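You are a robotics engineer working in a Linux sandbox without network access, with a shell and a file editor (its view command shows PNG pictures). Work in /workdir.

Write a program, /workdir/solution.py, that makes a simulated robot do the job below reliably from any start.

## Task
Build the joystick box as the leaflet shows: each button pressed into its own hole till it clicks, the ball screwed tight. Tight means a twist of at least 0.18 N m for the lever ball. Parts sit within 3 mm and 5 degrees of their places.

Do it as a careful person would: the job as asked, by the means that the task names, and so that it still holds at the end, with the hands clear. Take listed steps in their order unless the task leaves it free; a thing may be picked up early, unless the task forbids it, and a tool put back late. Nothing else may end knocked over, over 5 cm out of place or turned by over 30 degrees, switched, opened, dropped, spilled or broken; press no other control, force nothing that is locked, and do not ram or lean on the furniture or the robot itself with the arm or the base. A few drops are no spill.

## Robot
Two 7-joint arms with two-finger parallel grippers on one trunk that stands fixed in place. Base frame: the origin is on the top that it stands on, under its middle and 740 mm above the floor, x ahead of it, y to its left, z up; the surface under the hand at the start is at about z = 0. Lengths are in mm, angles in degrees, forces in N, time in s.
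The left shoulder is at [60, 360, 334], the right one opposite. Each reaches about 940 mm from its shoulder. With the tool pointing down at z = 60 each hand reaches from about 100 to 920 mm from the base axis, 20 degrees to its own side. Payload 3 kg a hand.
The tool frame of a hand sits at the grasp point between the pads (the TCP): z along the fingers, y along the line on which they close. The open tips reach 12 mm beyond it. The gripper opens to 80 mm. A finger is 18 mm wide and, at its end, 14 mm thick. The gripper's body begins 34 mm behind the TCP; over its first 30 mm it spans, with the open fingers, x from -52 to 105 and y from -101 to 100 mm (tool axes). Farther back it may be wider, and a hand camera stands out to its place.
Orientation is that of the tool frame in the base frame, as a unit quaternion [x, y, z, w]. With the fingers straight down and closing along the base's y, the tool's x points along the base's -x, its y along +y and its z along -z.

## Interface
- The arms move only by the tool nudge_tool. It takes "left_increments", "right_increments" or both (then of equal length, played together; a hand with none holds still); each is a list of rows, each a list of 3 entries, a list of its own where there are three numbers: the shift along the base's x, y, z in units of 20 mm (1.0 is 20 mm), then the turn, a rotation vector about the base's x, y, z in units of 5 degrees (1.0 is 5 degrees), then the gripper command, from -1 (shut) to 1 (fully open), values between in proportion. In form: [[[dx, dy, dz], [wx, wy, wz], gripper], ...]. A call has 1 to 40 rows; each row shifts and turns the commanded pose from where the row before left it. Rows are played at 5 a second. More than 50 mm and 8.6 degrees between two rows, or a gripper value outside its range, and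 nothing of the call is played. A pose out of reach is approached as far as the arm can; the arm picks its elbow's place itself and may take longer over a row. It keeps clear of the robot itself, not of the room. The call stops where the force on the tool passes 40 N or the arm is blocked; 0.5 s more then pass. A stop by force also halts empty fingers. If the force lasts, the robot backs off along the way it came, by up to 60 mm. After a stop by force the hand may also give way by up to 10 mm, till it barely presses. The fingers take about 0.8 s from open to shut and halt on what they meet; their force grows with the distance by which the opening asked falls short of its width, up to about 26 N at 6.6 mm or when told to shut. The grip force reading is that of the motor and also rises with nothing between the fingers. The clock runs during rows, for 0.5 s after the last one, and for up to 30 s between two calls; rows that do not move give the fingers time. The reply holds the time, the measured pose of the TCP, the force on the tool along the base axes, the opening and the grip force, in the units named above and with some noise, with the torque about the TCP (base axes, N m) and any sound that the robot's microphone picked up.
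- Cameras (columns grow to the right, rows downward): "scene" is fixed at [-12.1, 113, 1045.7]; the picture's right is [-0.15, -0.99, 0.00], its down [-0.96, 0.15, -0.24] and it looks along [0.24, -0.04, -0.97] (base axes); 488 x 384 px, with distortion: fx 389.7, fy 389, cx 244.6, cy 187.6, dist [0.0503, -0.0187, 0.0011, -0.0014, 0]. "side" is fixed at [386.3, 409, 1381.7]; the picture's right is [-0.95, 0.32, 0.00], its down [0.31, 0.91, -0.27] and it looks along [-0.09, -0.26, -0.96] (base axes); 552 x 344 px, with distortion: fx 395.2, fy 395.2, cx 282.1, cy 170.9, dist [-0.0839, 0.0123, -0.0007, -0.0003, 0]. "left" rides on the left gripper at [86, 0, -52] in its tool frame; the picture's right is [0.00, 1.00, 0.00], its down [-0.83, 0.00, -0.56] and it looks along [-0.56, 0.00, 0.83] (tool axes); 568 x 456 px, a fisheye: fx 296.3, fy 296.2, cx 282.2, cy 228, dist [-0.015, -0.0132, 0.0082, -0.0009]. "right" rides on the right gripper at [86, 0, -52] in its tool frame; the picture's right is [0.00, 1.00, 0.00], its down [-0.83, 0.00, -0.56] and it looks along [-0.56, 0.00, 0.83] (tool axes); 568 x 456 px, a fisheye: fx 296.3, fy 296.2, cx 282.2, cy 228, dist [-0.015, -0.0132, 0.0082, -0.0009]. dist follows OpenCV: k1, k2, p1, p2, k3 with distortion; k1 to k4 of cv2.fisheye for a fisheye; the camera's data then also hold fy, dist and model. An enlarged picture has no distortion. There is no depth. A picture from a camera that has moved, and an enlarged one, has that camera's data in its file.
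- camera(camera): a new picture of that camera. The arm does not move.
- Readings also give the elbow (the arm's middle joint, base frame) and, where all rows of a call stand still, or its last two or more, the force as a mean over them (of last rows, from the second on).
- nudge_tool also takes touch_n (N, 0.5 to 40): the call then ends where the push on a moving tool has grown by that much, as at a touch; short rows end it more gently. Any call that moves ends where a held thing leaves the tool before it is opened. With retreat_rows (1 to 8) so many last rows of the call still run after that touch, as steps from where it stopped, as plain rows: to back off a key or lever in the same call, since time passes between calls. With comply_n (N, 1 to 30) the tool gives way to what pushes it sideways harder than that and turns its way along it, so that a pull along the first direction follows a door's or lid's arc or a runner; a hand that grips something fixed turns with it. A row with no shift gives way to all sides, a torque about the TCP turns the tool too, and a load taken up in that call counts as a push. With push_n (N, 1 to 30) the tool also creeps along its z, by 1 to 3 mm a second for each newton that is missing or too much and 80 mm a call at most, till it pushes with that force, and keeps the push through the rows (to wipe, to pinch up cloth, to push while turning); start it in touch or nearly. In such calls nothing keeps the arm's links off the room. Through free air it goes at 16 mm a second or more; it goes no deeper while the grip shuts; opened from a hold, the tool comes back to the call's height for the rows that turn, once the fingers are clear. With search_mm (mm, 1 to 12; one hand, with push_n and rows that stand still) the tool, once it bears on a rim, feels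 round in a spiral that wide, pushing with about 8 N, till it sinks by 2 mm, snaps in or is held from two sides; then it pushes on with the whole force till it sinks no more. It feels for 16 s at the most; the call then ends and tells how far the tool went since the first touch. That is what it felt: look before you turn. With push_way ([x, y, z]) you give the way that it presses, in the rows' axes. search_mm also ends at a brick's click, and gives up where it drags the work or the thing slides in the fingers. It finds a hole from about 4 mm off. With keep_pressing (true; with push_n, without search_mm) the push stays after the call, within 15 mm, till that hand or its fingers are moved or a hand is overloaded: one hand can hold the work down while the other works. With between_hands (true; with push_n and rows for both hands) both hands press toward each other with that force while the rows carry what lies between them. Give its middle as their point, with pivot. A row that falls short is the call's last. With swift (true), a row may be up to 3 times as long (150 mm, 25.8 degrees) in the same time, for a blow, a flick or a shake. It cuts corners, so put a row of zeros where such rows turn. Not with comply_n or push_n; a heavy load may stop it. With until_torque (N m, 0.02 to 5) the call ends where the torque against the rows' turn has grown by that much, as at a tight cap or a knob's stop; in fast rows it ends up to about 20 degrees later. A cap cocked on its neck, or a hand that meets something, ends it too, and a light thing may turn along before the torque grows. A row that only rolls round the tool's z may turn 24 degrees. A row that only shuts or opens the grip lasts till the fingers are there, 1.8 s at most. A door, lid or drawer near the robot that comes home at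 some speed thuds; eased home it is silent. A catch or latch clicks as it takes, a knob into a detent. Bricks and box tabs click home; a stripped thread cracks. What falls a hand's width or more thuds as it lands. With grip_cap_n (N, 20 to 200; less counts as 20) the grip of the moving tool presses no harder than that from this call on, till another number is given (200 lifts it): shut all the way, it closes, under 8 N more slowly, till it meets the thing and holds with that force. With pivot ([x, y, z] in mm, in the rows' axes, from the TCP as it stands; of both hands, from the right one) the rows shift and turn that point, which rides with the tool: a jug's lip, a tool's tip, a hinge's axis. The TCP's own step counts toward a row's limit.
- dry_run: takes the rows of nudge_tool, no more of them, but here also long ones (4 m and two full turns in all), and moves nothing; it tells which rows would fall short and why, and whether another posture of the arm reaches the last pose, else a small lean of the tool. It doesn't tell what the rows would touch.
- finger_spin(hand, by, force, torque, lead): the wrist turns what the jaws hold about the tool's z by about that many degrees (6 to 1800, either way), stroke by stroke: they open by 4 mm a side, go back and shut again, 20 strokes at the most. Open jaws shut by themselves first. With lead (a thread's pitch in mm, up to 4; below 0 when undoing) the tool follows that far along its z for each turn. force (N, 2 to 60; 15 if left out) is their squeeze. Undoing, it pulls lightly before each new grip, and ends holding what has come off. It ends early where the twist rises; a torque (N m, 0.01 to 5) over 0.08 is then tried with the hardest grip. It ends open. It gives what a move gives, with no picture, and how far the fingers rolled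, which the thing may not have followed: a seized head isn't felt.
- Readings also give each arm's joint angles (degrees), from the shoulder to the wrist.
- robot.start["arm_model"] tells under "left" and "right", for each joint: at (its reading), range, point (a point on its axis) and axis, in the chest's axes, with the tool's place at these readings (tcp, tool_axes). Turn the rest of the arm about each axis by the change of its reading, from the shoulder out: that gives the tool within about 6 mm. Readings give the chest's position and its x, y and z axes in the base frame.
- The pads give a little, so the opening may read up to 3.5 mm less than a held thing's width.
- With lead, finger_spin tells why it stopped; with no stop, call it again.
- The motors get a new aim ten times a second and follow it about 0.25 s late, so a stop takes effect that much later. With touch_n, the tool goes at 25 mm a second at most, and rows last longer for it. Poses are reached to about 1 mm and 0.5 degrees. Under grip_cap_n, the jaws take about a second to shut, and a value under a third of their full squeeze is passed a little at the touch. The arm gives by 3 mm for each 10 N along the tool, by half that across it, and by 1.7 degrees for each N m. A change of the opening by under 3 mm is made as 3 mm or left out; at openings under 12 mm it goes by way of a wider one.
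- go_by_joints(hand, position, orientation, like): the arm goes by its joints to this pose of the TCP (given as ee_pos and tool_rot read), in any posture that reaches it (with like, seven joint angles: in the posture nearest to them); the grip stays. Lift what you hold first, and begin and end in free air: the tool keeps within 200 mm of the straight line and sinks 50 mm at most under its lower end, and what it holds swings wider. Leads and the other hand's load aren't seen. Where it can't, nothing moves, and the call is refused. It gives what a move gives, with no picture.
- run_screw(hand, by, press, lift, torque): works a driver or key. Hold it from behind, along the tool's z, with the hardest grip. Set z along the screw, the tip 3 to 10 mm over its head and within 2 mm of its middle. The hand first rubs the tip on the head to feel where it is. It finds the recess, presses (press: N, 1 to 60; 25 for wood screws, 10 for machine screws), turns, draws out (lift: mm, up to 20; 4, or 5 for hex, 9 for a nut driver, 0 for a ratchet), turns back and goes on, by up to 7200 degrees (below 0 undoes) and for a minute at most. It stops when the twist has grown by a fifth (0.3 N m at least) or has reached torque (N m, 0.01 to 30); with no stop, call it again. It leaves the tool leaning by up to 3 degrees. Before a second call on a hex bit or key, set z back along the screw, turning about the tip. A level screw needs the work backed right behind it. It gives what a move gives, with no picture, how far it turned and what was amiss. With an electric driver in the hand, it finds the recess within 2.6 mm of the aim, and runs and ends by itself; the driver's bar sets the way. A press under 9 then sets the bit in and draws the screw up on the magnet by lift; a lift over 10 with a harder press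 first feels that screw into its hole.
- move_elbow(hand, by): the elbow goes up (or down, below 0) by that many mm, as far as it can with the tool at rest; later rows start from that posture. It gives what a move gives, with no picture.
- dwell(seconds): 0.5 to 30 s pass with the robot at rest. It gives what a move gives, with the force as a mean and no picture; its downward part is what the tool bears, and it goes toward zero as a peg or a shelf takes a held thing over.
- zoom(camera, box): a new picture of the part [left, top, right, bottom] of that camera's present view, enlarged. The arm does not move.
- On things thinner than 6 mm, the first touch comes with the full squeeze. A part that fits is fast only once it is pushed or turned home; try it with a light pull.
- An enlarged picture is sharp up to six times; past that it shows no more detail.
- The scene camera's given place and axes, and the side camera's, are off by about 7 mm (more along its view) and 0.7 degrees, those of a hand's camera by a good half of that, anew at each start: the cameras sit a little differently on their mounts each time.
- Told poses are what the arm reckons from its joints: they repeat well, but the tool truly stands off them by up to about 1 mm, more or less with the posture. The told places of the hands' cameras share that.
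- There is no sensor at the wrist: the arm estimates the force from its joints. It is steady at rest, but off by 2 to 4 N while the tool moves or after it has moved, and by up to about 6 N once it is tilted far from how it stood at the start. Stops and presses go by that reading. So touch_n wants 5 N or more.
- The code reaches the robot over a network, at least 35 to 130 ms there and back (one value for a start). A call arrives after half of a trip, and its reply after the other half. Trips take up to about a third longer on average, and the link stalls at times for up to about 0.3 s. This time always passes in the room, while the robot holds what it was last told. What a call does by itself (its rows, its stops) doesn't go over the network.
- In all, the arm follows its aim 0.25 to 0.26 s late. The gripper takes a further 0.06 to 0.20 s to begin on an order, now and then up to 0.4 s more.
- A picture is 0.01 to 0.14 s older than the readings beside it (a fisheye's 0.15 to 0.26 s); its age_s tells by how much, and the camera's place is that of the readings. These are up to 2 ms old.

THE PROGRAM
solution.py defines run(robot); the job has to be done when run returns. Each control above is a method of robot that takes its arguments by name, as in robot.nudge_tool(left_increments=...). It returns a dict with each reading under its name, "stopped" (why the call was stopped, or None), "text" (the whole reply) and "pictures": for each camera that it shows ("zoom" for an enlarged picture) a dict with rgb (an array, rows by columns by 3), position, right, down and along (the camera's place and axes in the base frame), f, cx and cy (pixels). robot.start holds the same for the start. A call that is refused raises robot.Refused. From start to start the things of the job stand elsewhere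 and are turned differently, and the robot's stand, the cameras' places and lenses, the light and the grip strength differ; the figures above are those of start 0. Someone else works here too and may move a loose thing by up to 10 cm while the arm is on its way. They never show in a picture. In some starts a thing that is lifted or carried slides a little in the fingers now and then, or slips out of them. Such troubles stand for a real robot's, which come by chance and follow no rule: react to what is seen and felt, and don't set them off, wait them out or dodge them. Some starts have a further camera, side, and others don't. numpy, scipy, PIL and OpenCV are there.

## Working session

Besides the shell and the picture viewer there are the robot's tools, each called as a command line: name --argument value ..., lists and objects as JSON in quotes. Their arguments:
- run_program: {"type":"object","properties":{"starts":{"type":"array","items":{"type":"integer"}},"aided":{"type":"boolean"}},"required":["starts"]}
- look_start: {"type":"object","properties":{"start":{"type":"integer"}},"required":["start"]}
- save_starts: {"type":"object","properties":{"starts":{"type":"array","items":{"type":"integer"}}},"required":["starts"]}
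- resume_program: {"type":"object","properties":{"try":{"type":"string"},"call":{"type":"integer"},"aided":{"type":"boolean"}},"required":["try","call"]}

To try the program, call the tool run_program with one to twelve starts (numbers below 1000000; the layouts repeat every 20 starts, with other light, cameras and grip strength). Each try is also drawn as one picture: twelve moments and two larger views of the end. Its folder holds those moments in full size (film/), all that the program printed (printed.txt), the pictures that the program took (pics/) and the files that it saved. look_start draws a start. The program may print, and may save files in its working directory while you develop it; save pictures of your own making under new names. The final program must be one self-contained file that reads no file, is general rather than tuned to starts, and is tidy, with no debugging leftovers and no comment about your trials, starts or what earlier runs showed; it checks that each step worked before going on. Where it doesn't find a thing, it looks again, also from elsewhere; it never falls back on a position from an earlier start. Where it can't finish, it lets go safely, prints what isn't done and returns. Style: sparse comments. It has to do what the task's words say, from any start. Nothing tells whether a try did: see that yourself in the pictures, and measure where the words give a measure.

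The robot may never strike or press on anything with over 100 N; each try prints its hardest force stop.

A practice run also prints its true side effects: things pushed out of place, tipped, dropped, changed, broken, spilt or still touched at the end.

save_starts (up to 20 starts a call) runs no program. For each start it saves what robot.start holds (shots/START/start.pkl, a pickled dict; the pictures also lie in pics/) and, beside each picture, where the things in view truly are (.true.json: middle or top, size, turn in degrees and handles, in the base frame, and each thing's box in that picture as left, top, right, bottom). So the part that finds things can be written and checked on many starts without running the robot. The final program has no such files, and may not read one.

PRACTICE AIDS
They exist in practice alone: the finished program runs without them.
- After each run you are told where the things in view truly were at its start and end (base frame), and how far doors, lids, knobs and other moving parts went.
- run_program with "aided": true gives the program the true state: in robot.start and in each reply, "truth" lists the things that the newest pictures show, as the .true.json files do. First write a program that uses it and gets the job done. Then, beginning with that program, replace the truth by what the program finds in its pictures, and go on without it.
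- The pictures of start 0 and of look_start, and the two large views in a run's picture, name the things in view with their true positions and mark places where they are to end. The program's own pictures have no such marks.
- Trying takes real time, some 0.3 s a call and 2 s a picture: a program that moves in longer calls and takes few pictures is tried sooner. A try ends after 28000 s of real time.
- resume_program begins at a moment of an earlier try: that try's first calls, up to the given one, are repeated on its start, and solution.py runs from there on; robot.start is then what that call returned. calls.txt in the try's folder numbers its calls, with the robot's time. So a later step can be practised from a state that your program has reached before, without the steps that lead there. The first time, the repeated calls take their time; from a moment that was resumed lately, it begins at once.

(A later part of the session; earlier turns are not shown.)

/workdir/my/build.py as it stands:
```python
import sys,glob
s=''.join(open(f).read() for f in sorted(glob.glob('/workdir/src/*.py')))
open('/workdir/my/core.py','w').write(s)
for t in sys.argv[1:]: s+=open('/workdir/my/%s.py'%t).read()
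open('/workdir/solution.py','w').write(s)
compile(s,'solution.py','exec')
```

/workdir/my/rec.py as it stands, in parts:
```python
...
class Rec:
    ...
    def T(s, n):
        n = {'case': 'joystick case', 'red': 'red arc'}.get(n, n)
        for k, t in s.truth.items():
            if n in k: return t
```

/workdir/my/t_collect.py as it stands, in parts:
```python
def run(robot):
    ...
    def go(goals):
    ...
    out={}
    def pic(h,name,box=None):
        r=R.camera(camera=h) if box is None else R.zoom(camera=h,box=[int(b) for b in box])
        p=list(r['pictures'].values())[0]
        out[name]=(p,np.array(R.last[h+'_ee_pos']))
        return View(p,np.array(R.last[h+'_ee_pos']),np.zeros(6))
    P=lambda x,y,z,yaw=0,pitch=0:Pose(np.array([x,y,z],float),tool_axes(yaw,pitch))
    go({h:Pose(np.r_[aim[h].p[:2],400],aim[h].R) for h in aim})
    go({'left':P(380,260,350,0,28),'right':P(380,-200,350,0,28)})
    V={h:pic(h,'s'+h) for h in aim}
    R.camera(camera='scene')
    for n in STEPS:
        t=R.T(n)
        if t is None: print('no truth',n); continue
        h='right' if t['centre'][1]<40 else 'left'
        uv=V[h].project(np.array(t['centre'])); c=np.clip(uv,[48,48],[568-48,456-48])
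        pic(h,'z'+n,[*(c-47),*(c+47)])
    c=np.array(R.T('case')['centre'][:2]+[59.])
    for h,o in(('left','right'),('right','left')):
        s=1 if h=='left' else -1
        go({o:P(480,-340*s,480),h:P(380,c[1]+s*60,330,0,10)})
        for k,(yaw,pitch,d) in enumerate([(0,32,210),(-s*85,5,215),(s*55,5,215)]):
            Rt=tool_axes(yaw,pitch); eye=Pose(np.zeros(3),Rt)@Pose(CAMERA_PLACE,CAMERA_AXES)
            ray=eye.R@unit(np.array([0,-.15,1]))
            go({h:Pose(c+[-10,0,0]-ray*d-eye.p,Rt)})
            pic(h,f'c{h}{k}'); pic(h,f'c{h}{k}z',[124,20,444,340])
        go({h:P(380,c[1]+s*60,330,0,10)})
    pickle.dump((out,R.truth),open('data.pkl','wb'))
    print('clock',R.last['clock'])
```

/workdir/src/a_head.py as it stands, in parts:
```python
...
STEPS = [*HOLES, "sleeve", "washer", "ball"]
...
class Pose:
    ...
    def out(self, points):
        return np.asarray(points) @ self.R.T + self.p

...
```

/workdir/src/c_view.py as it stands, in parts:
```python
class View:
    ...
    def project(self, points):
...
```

View /workdir/my/m1.png

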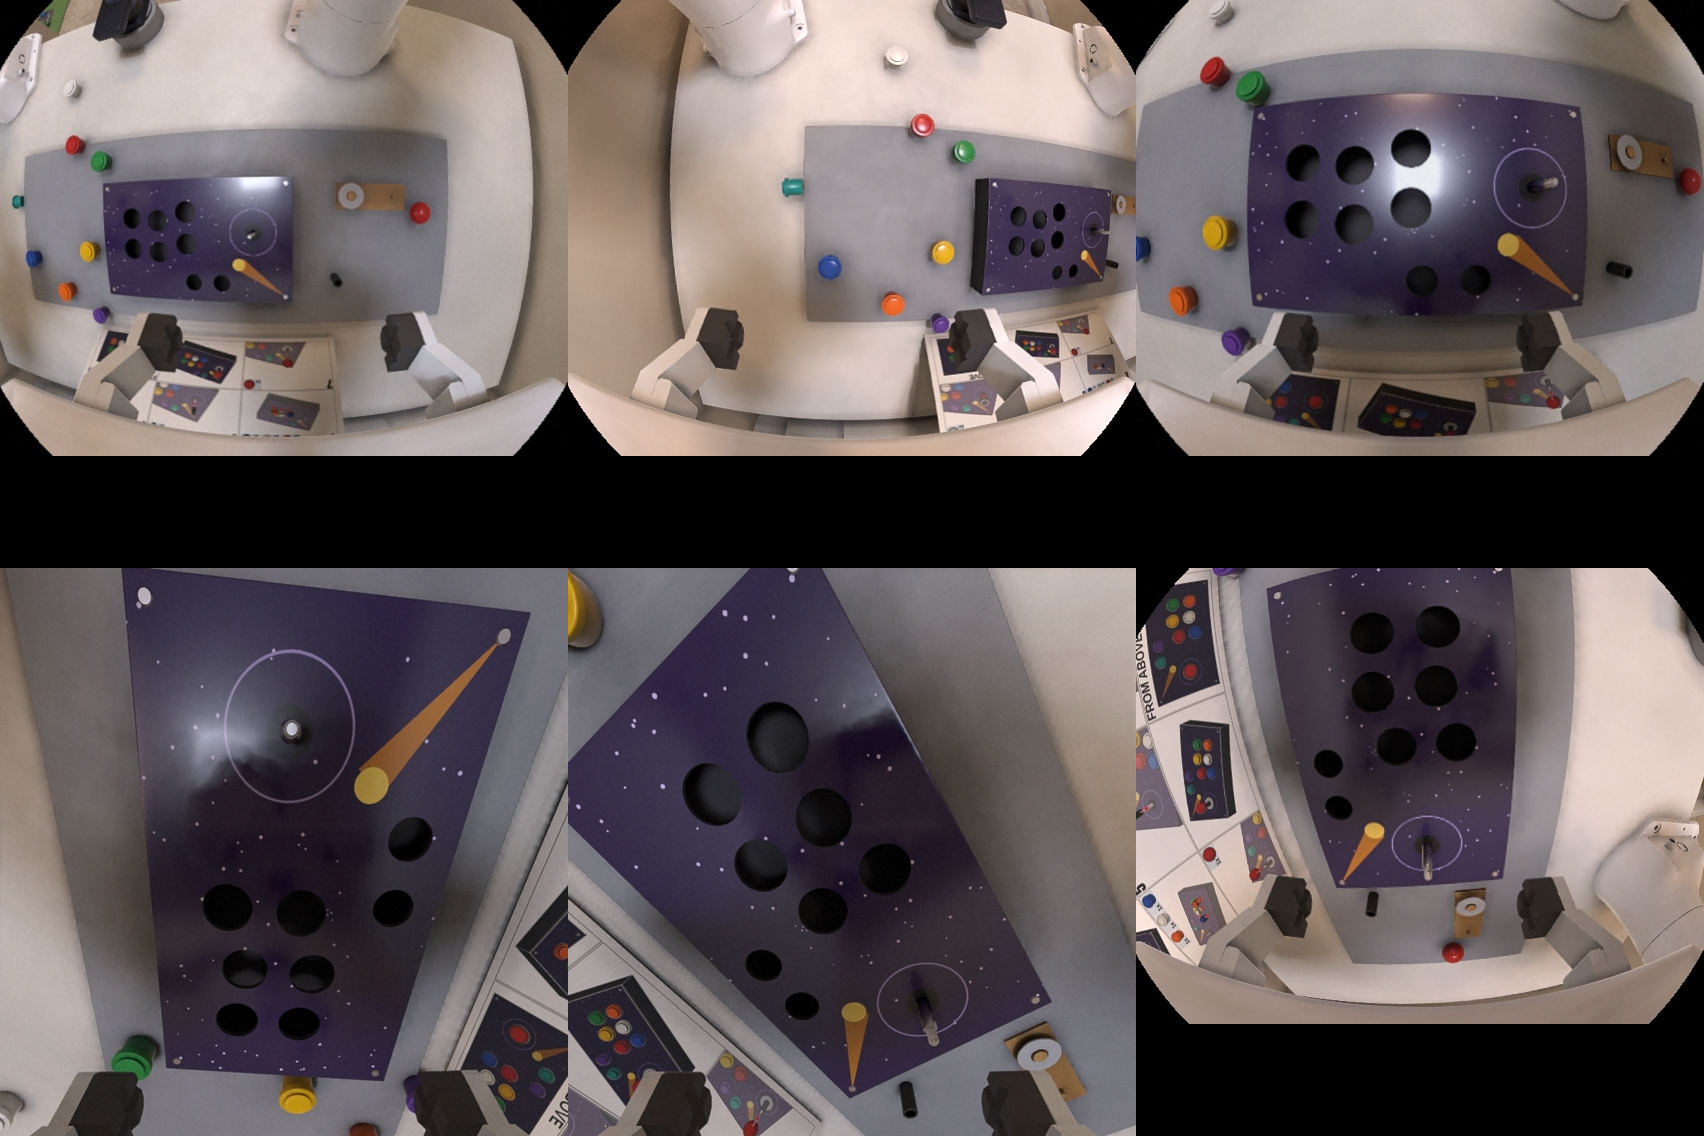

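View /workdir/my/m2.png

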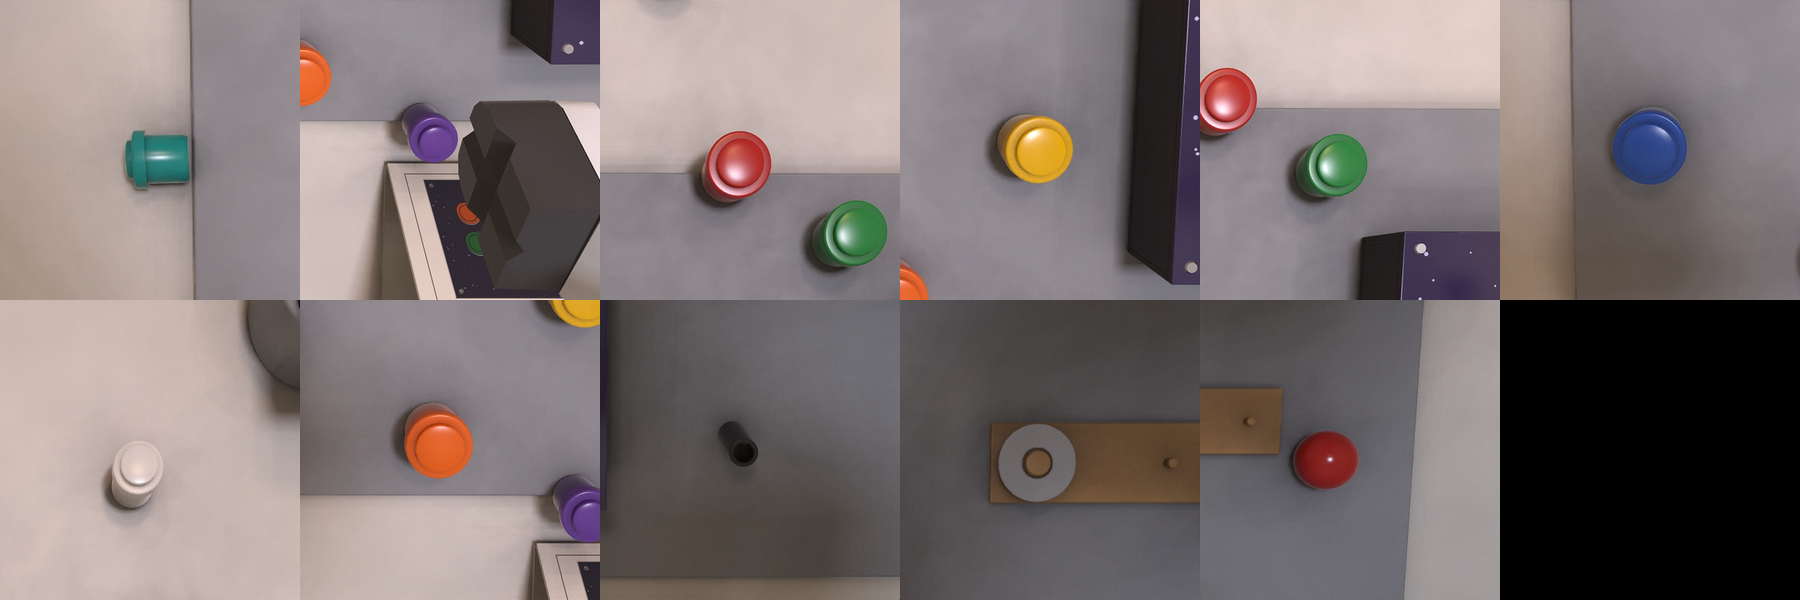

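```bash
cd /workdir; python3 - <<'E'
import pickle
o,t=pickle.load(open('runs/014_start20/data.pkl','rb'))
for k in ['sright','zwhite','zpurple','zblue']:
    print({a:b for a,b in o[k][0].items() if a!='rgb'}, o[k][0]['rgb'].shape)
E
```

```text
{'position': array([ 327.6, -200.3,  437.5]), 'right': array([2.0e-04, 1.0e+00, 2.1e-03]), 'down': array([ 9.940e-01, -4.000e-04,  1.098e-01]), 'along': array([ 0.1098,  0.002 , -0.994 ]), 'f': 296.3, 'cx': 282.2, 'cy': 228.0, 'fy': 296.2, 'dist': array([-0.015 , -0.0132,  0.0082, -0.0009]), 'model': 'fisheye', 'age_s': 0.178} (456, 568, 3)
{'position': array([ 327.6, -200.3,  437.4]), 'right': array([1.e-04, 1.e+00, 2.e-03]), 'down': array([ 9.939e-01, -3.000e-04,  1.099e-01]), 'along': array([ 0.1099,  0.002 , -0.9939]), 'f': 1095.1, 'cx': 61.7, 'cy': 1052.1, 'age_s': 0.195} (568, 568, 3)
{'position': array([ 327.6, -200.3,  437.4]), 'right': array([1.e-04, 1.e+00, 2.e-03]), 'down': array([ 9.940e-01, -3.000e-04,  1.097e-01]), 'along': array([ 0.1097,  0.002 , -0.994 ]), 'f': 1390.9, 'cx': -207.2, 'cy': -229.5, 'age_s': 0.194} (568, 568, 3)
{'position': array([ 327.6, -200.3,  437.4]), 'right': array([1.e-04, 1.e+00, 2.e-03]), 'down': array([ 9.939e-01, -3.000e-04,  1.099e-01]), 'along': array([ 0.1099,  0.002 , -0.9939]), 'f': 1708.8, 'cx': 401.4, 'cy': 47.1, 'age_s': 0.185} (568, 568, 3)
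```

```bash
cd /workdir; python3 - <<'E'
s=open('my/t_collect.py').read()
a=s.index("    go({'left':P(380,260"); b=s.index("    c=np.array(R.T('case')")
s=s[:a]+'''    R.camera(camera='scene')
    for tag,pitch,x in(('far',4,400),('near',32,400)):
        go({'left':P(x,270,370,0,pitch),'right':P(x,-190,370,0,pitch)})
        V={h:pic(h,tag+h) for h in aim}
        for n in STEPS:
            t=R.T(n)
            if t is None: print('no truth',n); continue
            if (t['centre'][0]>440)!=(tag=='far'): continue
            h='right' if t['centre'][1]<40 else 'left'
            uv=V[h].project(np.array(t['centre'])); c=np.clip(uv,[48,48],[568-48,456-48])
            pic(h,'z'+n,[*(c-47),*(c+47)]); out['h'+n]=h
'''+s[b:]
s=s.replace("pic(h,f'c{h}{k}'); pic","pic(h,f'c{h}{k}'); pic").replace("    print('clock',R.last['clock'])\n","")
open('my/t_collect.py','w').write(s)
E
python3 my/build.py rec t_collect
```

```text
(no output)
```

run_program --starts '[100,101,102,103,104,105,106,107,108,109]' --aided true

```text
start 100: the program ran to its end; ended at 38 s after 41 calls; force stops 0; side effects: none; picture: runs/015_start100/film.png
truly, at the start (base frame, mm): shaft sleeve middle [448.0, 341.0, 25.0], turned 175.0 degrees; dust washer middle [325.0, 361.0, 22.0], turned 90.0 degrees; large red arcade button middle [227.0, -95.0, 24.0], turned -146.0 degrees; large yellow arcade button middle [409.0, -63.0, 24.0], turned -78.0 degrees; large green arcade button middle [262.0, -32.0, 24.0], turned 107.0 degrees; large blue arcade button middle [430.0, -226.0, 24.0], turned -94.0 degrees; large white arcade button middle [113.0, -128.0, 15.0], turned 81.0 degrees; large orange arcade button middle [487.0, -134.0, 24.0], turned -144.0 degrees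; small teal arcade button middle [316.0, -281.0, 13.0], turned 169.0 degrees; small purple arcade button middle [524.0, -57.0, 24.0], turned -83.0 degrees; lever ball middle [348.0, 472.0, 26.0], turned 154.0 degrees; joystick box leaflet middle [650.0, 135.0, 133.0], turned -90.0 degrees; peg rest middle [325.0, 395.0, 17.0], turned -90.0 degrees; joystick case middle [385.0, 135.0, 55.0], turned -90.0 degrees; grey project board middle [375.0, 135.0, 5.0], turned -90.0 degrees
truly, at the end (base frame, mm): shaft sleeve middle [448.0, 341.0, 25.0], turned 175.0 degrees; dust washer middle [325.0, 361.0, 22.0], turned 90.0 degrees; large red arcade button middle [227.0, -95.0, 24.0], turned -146.0 degrees; large yellow arcade button middle [409.0, -63.0, 24.0], turned -78.0 degrees; large green arcade button middle [262.0, -32.0, 24.0], turned 107.0 degrees; large blue arcade button middle [430.0, -226.0, 24.0], turned -94.0 degrees; large white arcade button middle [113.0, -128.0, 15.0], turned 81.0 degrees; large orange arcade button middle [487.0, -134.0, 24.0], turned -144.0 degrees; small teal arcade button middle [316.0, -281.0, 13.0], turned 169.0 degrees; small purple arcade button middle [524.0, -57.0, 24.0], turned -83.0 degrees; lever ball middle [348.0, 472.0, 26.0], turned 154.0 degrees; joystick case middle [385.0, 135.0, 55.0], turned -90.0 degrees; grey project board middle [375.0, 135.0, 5.0], turned -90.0 degrees; joystick box leaflet middle [650.0, 135.0, 133.0], turned -90.0 degrees

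start 101: the program ran to its end; ended at 37 s after 41 calls; force stops 0; side effects: none; picture: runs/015_start101/film.png
truly, at the start (base frame, mm): shaft sleeve middle [516.0, 91.0, 25.0], turned 170.0 degrees; dust washer middle [325.0, 311.0, 22.0], turned 90.0 degrees; large red arcade button middle [210.0, -262.0, 15.0], turned 150.0 degrees; large yellow arcade button middle [440.0, -162.0, 24.0], turned -165.0 degrees; large green arcade button middle [177.0, 11.0, 15.0], turned 27.0 degrees; large blue arcade button middle [433.0, -342.0, 16.0], turned -168.0 degrees; large white arcade button middle [227.0, -206.0, 24.0], turned 78.0 degrees; large orange arcade button middle [257.0, -345.0, 16.0], turned -166.0 degrees; small teal arcade button middle [314.0, -171.0, 24.0], turned 160.0 degrees; small purple arcade button middle [512.0, 16.0, 24.0], turned -107.0 degrees; lever ball middle [363.0, 412.0, 26.0], turned -70.0 degrees; joystick box leaflet middle [648.0, 114.0, 133.0], turned -92.0 degrees; joystick case middle [385.0, 85.0, 55.0], turned -90.0 degrees; grey project board middle [375.0, 85.0, 5.0], turned -90.0 degrees; peg rest middle [325.0, 345.0, 17.0], turned -90.0 degrees
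truly, at the end (base frame, mm): shaft sleeve middle [516.0, 91.0, 25.0], turned 170.0 degrees; dust washer middle [325.0, 311.0, 22.0], turned 90.0 degrees; large red arcade button middle [210.0, -262.0, 15.0], turned 150.0 degrees; large yellow arcade button middle [440.0, -162.0, 24.0], turned -165.0 degrees; large green arcade button middle [177.0, 11.0, 15.0], turned 27.0 degrees; large blue arcade button middle [433.0, -342.0, 16.0], turned -168.0 degrees; large white arcade button middle [227.0, -206.0, 24.0], turned 78.0 degrees; large orange arcade button middle [257.0, -345.0, 16.0], turned -166.0 degrees; small teal arcade button middle [314.0, -171.0, 24.0], turned 160.0 degrees; small purple arcade button middle [512.0, 16.0, 24.0], turned -107.0 degrees; lever ball middle [363.0, 412.0, 26.0], turned -70.0 degrees; joystick case middle [385.0, 85.0, 55.0], turned -90.0 degrees; grey project board middle [375.0, 85.0, 5.0], turned -90.0 degrees; joystick box leaflet middle [648.0, 114.0, 133.0], turned -92.0 degrees
right [380.  25. 330.] err 2.328089345364576 None

start 102: the program ran to its end; ended at 37 s after 41 calls; force stops 0; side effects: none; picture: runs/015_start102/film.png
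truly, at the start (base frame, mm): shaft sleeve middle [492.0, 142.0, 25.0], turned -13.0 degrees; dust washer middle [325.0, 311.0, 22.0], turned 90.0 degrees; large red arcade button middle [138.0, -215.0, 15.0], turned 88.0 degrees; large yellow arcade button middle [484.0, -222.0, 24.0], turned 144.0 degrees; large green arcade button middle [183.0, 151.0, 15.0], turned -155.0 degrees; large blue arcade button middle [383.0, -243.0, 24.0], turned -16.0 degrees; large white arcade button middle [229.0, -127.0, 24.0], turned 19.0 degrees; large orange arcade button middle [331.0, -392.0, 15.0], turned -38.0 degrees; small teal arcade button middle [349.0, -100.0, 24.0], turned -21.0 degrees; small purple arcade button middle [508.0, -119.0, 24.0], turned -158.0 degrees; lever ball middle [370.0, 455.0, 26.0], turned 135.0 degrees; joystick box leaflet middle [647.0, 78.0, 133.0], turned -90.0 degrees; joystick case middle [385.0, 85.0, 55.0], turned -90.0 degrees; grey project board middle [375.0, 85.0, 5.0], turned -90.0 degrees; peg rest middle [325.0, 345.0, 17.0], turned -90.0 degrees
truly, at the end (base frame, mm): shaft sleeve middle [492.0, 142.0, 25.0], turned -13.0 degrees; dust washer middle [325.0, 311.0, 22.0], turned 90.0 degrees; large red arcade button middle [138.0, -215.0, 15.0], turned 88.0 degrees; large yellow arcade button middle [484.0, -222.0, 24.0], turned 144.0 degrees; large green arcade button middle [183.0, 151.0, 15.0], turned -155.0 degrees; large blue arcade button middle [383.0, -243.0, 24.0], turned -16.0 degrees; large white arcade button middle [229.0, -127.0, 24.0], turned 19.0 degrees; large orange arcade button middle [331.0, -392.0, 15.0], turned -38.0 degrees; small teal arcade button middle [349.0, -100.0, 24.0], turned -21.0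 degrees; small purple arcade button middle [508.0, -119.0, 24.0], turned -158.0 degrees; lever ball middle [370.0, 455.0, 26.0], turned 135.0 degrees; joystick case middle [385.0, 85.0, 55.0], turned -90.0 degrees; grey project board middle [375.0, 85.0, 5.0], turned -90.0 degrees; joystick box leaflet middle [647.0, 78.0, 133.0], turned -90.0 degrees
right [380.  25. 330.] err 2.128379665379275 None

start 103: the program ran to its end; ended at 38 s after 41 calls; force stops 0; side effects: none; picture: runs/015_start103/film.png
truly, at the start (base frame, mm): shaft sleeve middle [505.0, 216.0, 25.0], turned 128.0 degrees; dust washer middle [325.0, 311.0, 22.0], turned 90.0 degrees; large red arcade button middle [198.0, -265.0, 15.0], turned -46.0 degrees; large yellow arcade button middle [402.0, -281.0, 24.0], turned 164.0 degrees; large green arcade button middle [176.0, -37.0, 15.0], turned -112.0 degrees; large blue arcade button middle [331.0, -175.0, 24.0], turned 1.0 degrees; large white arcade button middle [116.0, -164.0, 15.0], turned 163.0 degrees; large orange arcade button middle [332.0, -339.0, 15.0], turned 44.0 degrees; small teal arcade button middle [492.0, -244.0, 24.0], turned -8.0 degrees; small purple arcade button middle [520.0, -6.0, 24.0], turned -116.0 degrees; lever ball middle [383.0, 389.0, 26.0], turned -13.0 degrees; joystick box leaflet middle [650.0, 85.0, 133.0], turned -90.0 degrees; peg rest middle [325.0, 345.0, 17.0], turned -90.0 degrees; joystick case middle [385.0, 85.0, 55.0], turned -90.0 degrees; grey project board middle [375.0, 85.0, 5.0], turned -90.0 degrees
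truly, at the end (base frame, mm): shaft sleeve middle [505.0, 216.0, 25.0], turned 128.0 degrees; dust washer middle [325.0, 311.0, 22.0], turned 90.0 degrees; large red arcade button middle [198.0, -265.0, 15.0], turned -46.0 degrees; large yellow arcade button middle [402.0, -281.0, 24.0], turned 164.0 degrees; large green arcade button middle [176.0, -37.0, 15.0], turned -112.0 degrees; large blue arcade button middle [331.0, -175.0, 24.0], turned 1.0 degrees; large white arcade button middle [116.0, -164.0, 15.0], turned 163.0 degrees; large orange arcade button middle [332.0, -339.0, 15.0], turned 44.0 degrees; small teal arcade button middle [492.0, -244.0, 24.0], turned -8.0 degrees; small purple arcade button middle [520.0, -6.0, 24.0], turned -116.0 degrees; lever ball middle [383.0, 389.0, 26.0], turned -13.0 degrees; joystick case middle [385.0, 85.0, 55.0], turned -90.0 degrees; grey project board middle [375.0, 85.0, 5.0], turned -90.0 degrees; joystick box leaflet middle [650.0, 85.0, 133.0], turned -90.0 degrees

start 104: the program ran to its end; ended at 38 s after 41 calls; force stops 0; side effects: none; picture: runs/015_start104/film.png
truly, at the start (base frame, mm): shaft sleeve middle [434.0, 355.0, 25.0], turned 110.0 degrees; dust washer middle [275.0, 361.0, 22.0], turned 90.0 degrees; large red arcade button middle [248.0, -225.0, 24.0], turned -15.0 degrees; large yellow arcade button middle [442.0, -101.0, 24.0], turned 140.0 degrees; large green arcade button middle [197.0, 5.0, 24.0], turned -168.0 degrees; large blue arcade button middle [367.0, -185.0, 24.0], turned -64.0 degrees; large white arcade button middle [145.0, -215.0, 15.0], turned 167.0 degrees; large orange arcade button middle [352.0, -244.0, 24.0], turned 178.0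 degrees; small teal arcade button middle [446.0, -177.0, 24.0], turned 38.0 degrees; small purple arcade button middle [377.0, -49.0, 24.0], turned -45.0 degrees; lever ball middle [298.0, 477.0, 26.0], turned -164.0 degrees; joystick box leaflet middle [593.0, 160.0, 133.0], turned -91.0 degrees; joystick case middle [335.0, 135.0, 55.0], turned -90.0 degrees; grey project board middle [325.0, 135.0, 5.0], turned -90.0 degrees; peg rest middle [275.0, 395.0, 17.0], turned -90.0 degrees
truly, at the end (base frame, mm): shaft sleeve middle [434.0, 355.0, 25.0], turned 110.0 degrees; dust washer middle [275.0, 361.0, 22.0], turned 90.0 degrees; large red arcade button middle [248.0, -225.0, 24.0], turned -15.0 degrees; large yellow arcade button middle [442.0, -101.0, 24.0], turned 140.0 degrees; large green arcade button middle [197.0, 5.0, 24.0], turned -168.0 degrees; large blue arcade button middle [367.0, -185.0, 24.0], turned -64.0 degrees; large white arcade button middle [145.0, -215.0, 15.0], turned 167.0 degrees; large orange arcade button middle [352.0, -244.0, 24.0], turned 178.0 degrees; small teal arcade button middle [446.0, -177.0, 24.0], turned 38.0 degrees; small purple arcade button middle [377.0, -49.0, 24.0], turned -45.0 degrees; lever ball middle [298.0, 477.0, 26.0], turned -164.0 degrees; joystick case middle [335.0, 135.0, 55.0], turned -90.0 degrees; joystick box leaflet middle [593.0, 160.0, 133.0], turned -91.0 degrees; grey project board middle [325.0, 135.0, 5.0], turned -90.0 degrees

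start 105: the program ran to its end; ended at 39 s after 41 calls; force stops 0; side effects: none; picture: runs/015_start105/film.png
truly, at the start (base frame, mm): shaft sleeve middle [459.0, 311.0, 25.0], turned 154.0 degrees; dust washer middle [325.0, 311.0, 22.0], turned 90.0 degrees; large red arcade button middle [194.0, -145.0, 16.0], turned 57.0 degrees; large yellow arcade button middle [440.0, -343.0, 16.0], turned -172.0 degrees; large green arcade button middle [210.0, -26.0, 19.0], turned 100.0 degrees; large blue arcade button middle [466.0, -179.0, 24.0], turned -169.0 degrees; large white arcade button middle [231.0, -271.0, 24.0], turned -82.0 degrees; large orange arcade button middle [459.0, -243.0, 24.0], turned -26.0 degrees; small teal arcade button middle [520.0, -197.0, 24.0], turned -86.0 degrees; small purple arcade button middle [454.0, -103.0, 24.0], turned 81.0 degrees; lever ball middle [490.0, 361.0, 26.0], turned -60.0 degrees; joystick box leaflet middle [646.0, 88.0, 133.0], turned -91.0 degrees; joystick case middle [385.0, 85.0, 55.0], turned -90.0 degrees; grey project board middle [375.0, 85.0, 5.0], turned -90.0 degrees; peg rest middle [325.0, 345.0, 17.0], turned -90.0 degrees
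truly, at the end (base frame, mm): shaft sleeve middle [459.0, 311.0, 25.0], turned 154.0 degrees; dust washer middle [325.0, 311.0, 22.0], turned 90.0 degrees; large red arcade button middle [194.0, -145.0, 16.0], turned 57.0 degrees; large yellow arcade button middle [440.0, -343.0, 16.0], turned -172.0 degrees; large green arcade button middle [210.0, -26.0, 19.0], turned 100.0 degrees; large blue arcade button middle [466.0, -179.0, 24.0], turned -169.0 degrees; large white arcade button middle [231.0, -271.0, 24.0], turned -82.0 degrees; large orange arcade button middle [459.0, -243.0, 24.0], turned -26.0 degrees; small teal arcade button middle [520.0, -197.0, 24.0], turned -86.0 degrees; small purple arcade button middle [454.0, -103.0, 24.0], turned 81.0 degrees; lever ball middle [490.0, 361.0, 26.0], turned -60.0 degrees; joystick case middle [385.0, 85.0, 55.0], turned -90.0 degrees; grey project board middle [375.0, 85.0, 5.0], turned -90.0 degrees; joystick box leaflet middle [646.0, 88.0, 133.0], turned -91.0 degrees

start 106: the program ran to its end; ended at 38 s after 41 calls; force stops 0; side effects: none; picture: runs/015_start106/film.png
truly, at the start (base frame, mm): shaft sleeve middle [519.0, 55.0, 25.0], turned 80.0 degrees; dust washer middle [325.0, 211.0, 22.0], turned 90.0 degrees; large red arcade button middle [248.0, -399.0, 24.0], turned -180.0 degrees; large yellow arcade button middle [365.0, -403.0, 24.0], turned -41.0 degrees; large green arcade button middle [155.0, -122.0, 15.0], turned 83.0 degrees; large blue arcade button middle [336.0, -265.0, 24.0], turned -119.0 degrees; large white arcade button middle [108.0, -232.0, 15.0], turned 30.0 degrees; large orange arcade button middle [480.0, -339.0, 24.0], turned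 81.0 degrees; small teal arcade button middle [518.0, -269.0, 24.0], turned 78.0 degrees; small purple arcade button middle [512.0, -79.0, 24.0], turned -70.0 degrees; lever ball middle [424.0, 333.0, 26.0], turned -70.0 degrees; joystick box leaflet middle [656.0, -27.0, 133.0], turned -90.0 degrees; joystick case middle [385.0, -15.0, 55.0], turned -90.0 degrees; grey project board middle [375.0, -15.0, 5.0], turned -90.0 degrees; peg rest middle [325.0, 245.0, 17.0], turned -90.0 degrees
truly, at the end (base frame, mm): shaft sleeve middle [519.0, 55.0, 25.0], turned 80.0 degrees; dust washer middle [325.0, 211.0, 22.0], turned 90.0 degrees; large red arcade button middle [248.0, -399.0, 24.0], turned -180.0 degrees; large yellow arcade button middle [365.0, -403.0, 24.0], turned -41.0 degrees; large green arcade button middle [155.0, -122.0, 15.0], turned 83.0 degrees; large blue arcade button middle [336.0, -265.0, 24.0], turned -119.0 degrees; large white arcade button middle [108.0, -232.0, 15.0], turned 30.0 degrees; large orange arcade button middle [480.0, -339.0, 24.0], turned 81.0 degrees; small teal arcade button middle [518.0, -269.0, 24.0], turned 78.0 degrees; small purple arcade button middle [512.0, -79.0, 24.0], turned -70.0 degrees; lever ball middle [424.0, 333.0, 26.0], turned -70.0 degrees; joystick case middle [385.0, -15.0, 55.0], turned -90.0 degrees; grey project board middle [375.0, -15.0, 5.0], turned -90.0 degrees; joystick box leaflet middle [656.0, -27.0, 133.0], turned -90.0 degrees

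start 107: the program ran to its end; ended at 39 s after 41 calls; force stops 0; side effects: none; picture: runs/015_start107/film.png
truly, at the start (base frame, mm): shaft sleeve middle [480.0, 247.0, 25.0], turned -84.0 degrees; dust washer middle [325.0, 311.0, 22.0], turned 90.0 degrees; large red arcade button middle [194.0, -153.0, 16.0], turned -108.0 degrees; large yellow arcade button middle [283.0, -342.0, 15.0], turned 109.0 degrees; large green arcade button middle [235.0, 178.0, 24.0], turned -65.0 degrees; large blue arcade button middle [405.0, -232.0, 24.0], turned -5.0 degrees; large white arcade button middle [195.0, -259.0, 16.0], turned -105.0 degrees; large orange arcade button middle [353.0, -196.0, 24.0], turned 109.0 degrees; small teal arcade button middle [338.0, -340.0, 15.0], turned -40.0 degrees; small purple arcade button middle [487.0, -117.0, 24.0], turned 47.0 degrees; lever ball middle [365.0, 451.0, 26.0], turned -131.0 degrees; joystick box leaflet middle [641.0, 95.0, 133.0], turned -90.0 degrees; joystick case middle [385.0, 85.0, 55.0], turned -90.0 degrees; grey project board middle [375.0, 85.0, 5.0], turned -90.0 degrees; peg rest middle [325.0, 345.0, 17.0], turned -90.0 degrees
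truly, at the end (base frame, mm): shaft sleeve middle [480.0, 247.0, 25.0], turned -84.0 degrees; dust washer middle [325.0, 311.0, 22.0], turned 90.0 degrees; large red arcade button middle [194.0, -153.0, 16.0], turned -108.0 degrees; large yellow arcade button middle [283.0, -342.0, 15.0], turned 109.0 degrees; large green arcade button middle [235.0, 178.0, 24.0], turned -65.0 degrees; large blue arcade button middle [405.0, -232.0, 24.0], turned -5.0 degrees; large white arcade button middle [195.0, -259.0, 16.0], turned -105.0 degrees; large orange arcade button middle [353.0, -196.0, 24.0], turned 109.0 degrees; small teal arcade button middle [338.0, -340.0, 15.0], turned -40.0 degrees; small purple arcade button middle [487.0, -117.0, 24.0], turned 47.0 degrees; lever ball middle [365.0, 451.0, 26.0], turned -131.0 degrees; joystick case middle [385.0, 85.0, 55.0], turned -90.0 degrees; grey project board middle [375.0, 85.0, 5.0], turned -90.0 degrees; joystick box leaflet middle [641.0, 95.0, 133.0], turned -90.0 degrees

start 108: the program ran to its end; ended at 40 s after 41 calls; force stops 0; side effects: none; picture: runs/015_start108/film.png
truly, at the start (base frame, mm): shaft sleeve middle [474.0, 269.0, 25.0], turned 5.0 degrees; dust washer middle [325.0, 311.0, 22.0], turned 90.0 degrees; large red arcade button middle [264.0, -302.0, 24.0], turned -85.0 degrees; large yellow arcade button middle [439.0, -148.0, 24.0], turned -93.0 degrees; large green arcade button middle [238.0, -65.0, 24.0], turned 73.0 degrees; large blue arcade button middle [386.0, -162.0, 24.0], turned -116.0 degrees; large white arcade button middle [90.0, -137.0, 15.0], turned 2.0 degrees; large orange arcade button middle [494.0, -222.0, 24.0], turned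 34.0 degrees; small teal arcade button middle [452.0, -290.0, 24.0], turned 120.0 degrees; small purple arcade button middle [519.0, 76.0, 24.0], turned -109.0 degrees; lever ball middle [397.0, 304.0, 26.0], turned -163.0 degrees; joystick box leaflet middle [650.0, 85.0, 133.0], turned -90.0 degrees; joystick case middle [385.0, 85.0, 55.0], turned -90.0 degrees; grey project board middle [375.0, 85.0, 5.0], turned -90.0 degrees; peg rest middle [325.0, 345.0, 17.0], turned -90.0 degrees
truly, at the end (base frame, mm): shaft sleeve middle [474.0, 269.0, 25.0], turned 5.0 degrees; dust washer middle [325.0, 311.0, 22.0], turned 90.0 degrees; large red arcade button middle [264.0, -302.0, 24.0], turned -85.0 degrees; large yellow arcade button middle [439.0, -148.0, 24.0], turned -93.0 degrees; large green arcade button middle [238.0, -65.0, 24.0], turned 73.0 degrees; large blue arcade button middle [386.0, -162.0, 24.0], turned -116.0 degrees; large white arcade button middle [90.0, -137.0, 15.0], turned 2.0 degrees; large orange arcade button middle [494.0, -222.0, 24.0], turned 34.0 degrees; small teal arcade button middle [452.0, -290.0, 24.0], turned 120.0 degrees; small purple arcade button middle [519.0, 76.0, 24.0], turned -109.0 degrees; lever ball middle [397.0, 304.0, 26.0], turned -163.0 degrees; joystick case middle [385.0, 85.0, 55.0], turned -90.0 degrees; grey project board middle [375.0, 85.0, 5.0], turned -90.0 degrees; joystick box leaflet middle [650.0, 85.0, 133.0], turned -90.0 degrees

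start 109: the program ran to its end; ended at 39 s after 41 calls; force stops 0; side effects: none; picture: runs/015_start109/film.png
truly, at the start (base frame, mm): shaft sleeve middle [417.0, 148.0, 25.0], turned -15.0 degrees; dust washer middle [325.0, 211.0, 22.0], turned 90.0 degrees; large red arcade button middle [156.0, -237.0, 15.0], turned -57.0 degrees; large yellow arcade button middle [303.0, -445.0, 16.0], turned 3.0 degrees; large green arcade button middle [198.0, -221.0, 16.0], turned -78.0 degrees; large blue arcade button middle [404.0, -236.0, 24.0], turned -145.0 degrees; large white arcade button middle [304.0, -294.0, 24.0], turned -149.0 degrees; large orange arcade button middle [397.0, -430.0, 19.0], turned -103.0 degrees; small teal arcade button middle [483.0, -298.0, 24.0], turned 127.0 degrees; small purple arcade button middle [469.0, -238.0, 24.0], turned 65.0 degrees; lever ball middle [396.0, 351.0, 26.0], turned 56.0 degrees; joystick box leaflet middle [647.0, -80.0, 133.0], turned -88.0 degrees; joystick case middle [385.0, -15.0, 55.0], turned -90.0 degrees; grey project board middle [375.0, -15.0, 5.0], turned -90.0 degrees
truly, at the end (base frame, mm): shaft sleeve middle [417.0, 148.0, 25.0], turned -15.0 degrees; dust washer middle [325.0, 211.0, 22.0], turned 90.0 degrees; large red arcade button middle [156.0, -237.0, 15.0], turned -57.0 degrees; large yellow arcade button middle [303.0, -445.0, 16.0], turned 3.0 degrees; large green arcade button middle [198.0, -221.0, 16.0], turned -78.0 degrees; large blue arcade button middle [404.0, -236.0, 24.0], turned -145.0 degrees; large white arcade button middle [304.0, -294.0, 24.0], turned -149.0 degrees; large orange arcade button middle [397.0, -430.0, 19.0],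 turned -103.0 degrees; small teal arcade button middle [483.0, -298.0, 24.0], turned 127.0 degrees; small purple arcade button middle [469.0, -238.0, 24.0], turned 65.0 degrees; lever ball middle [396.0, 351.0, 26.0], turned 56.0 degrees; joystick case middle [385.0, -15.0, 55.0], turned -90.0 degrees; grey project board middle [375.0, -15.0, 5.0], turned -90.0 degrees; joystick box leaflet middle [647.0, -80.0, 133.0], turned -88.0 degrees
```

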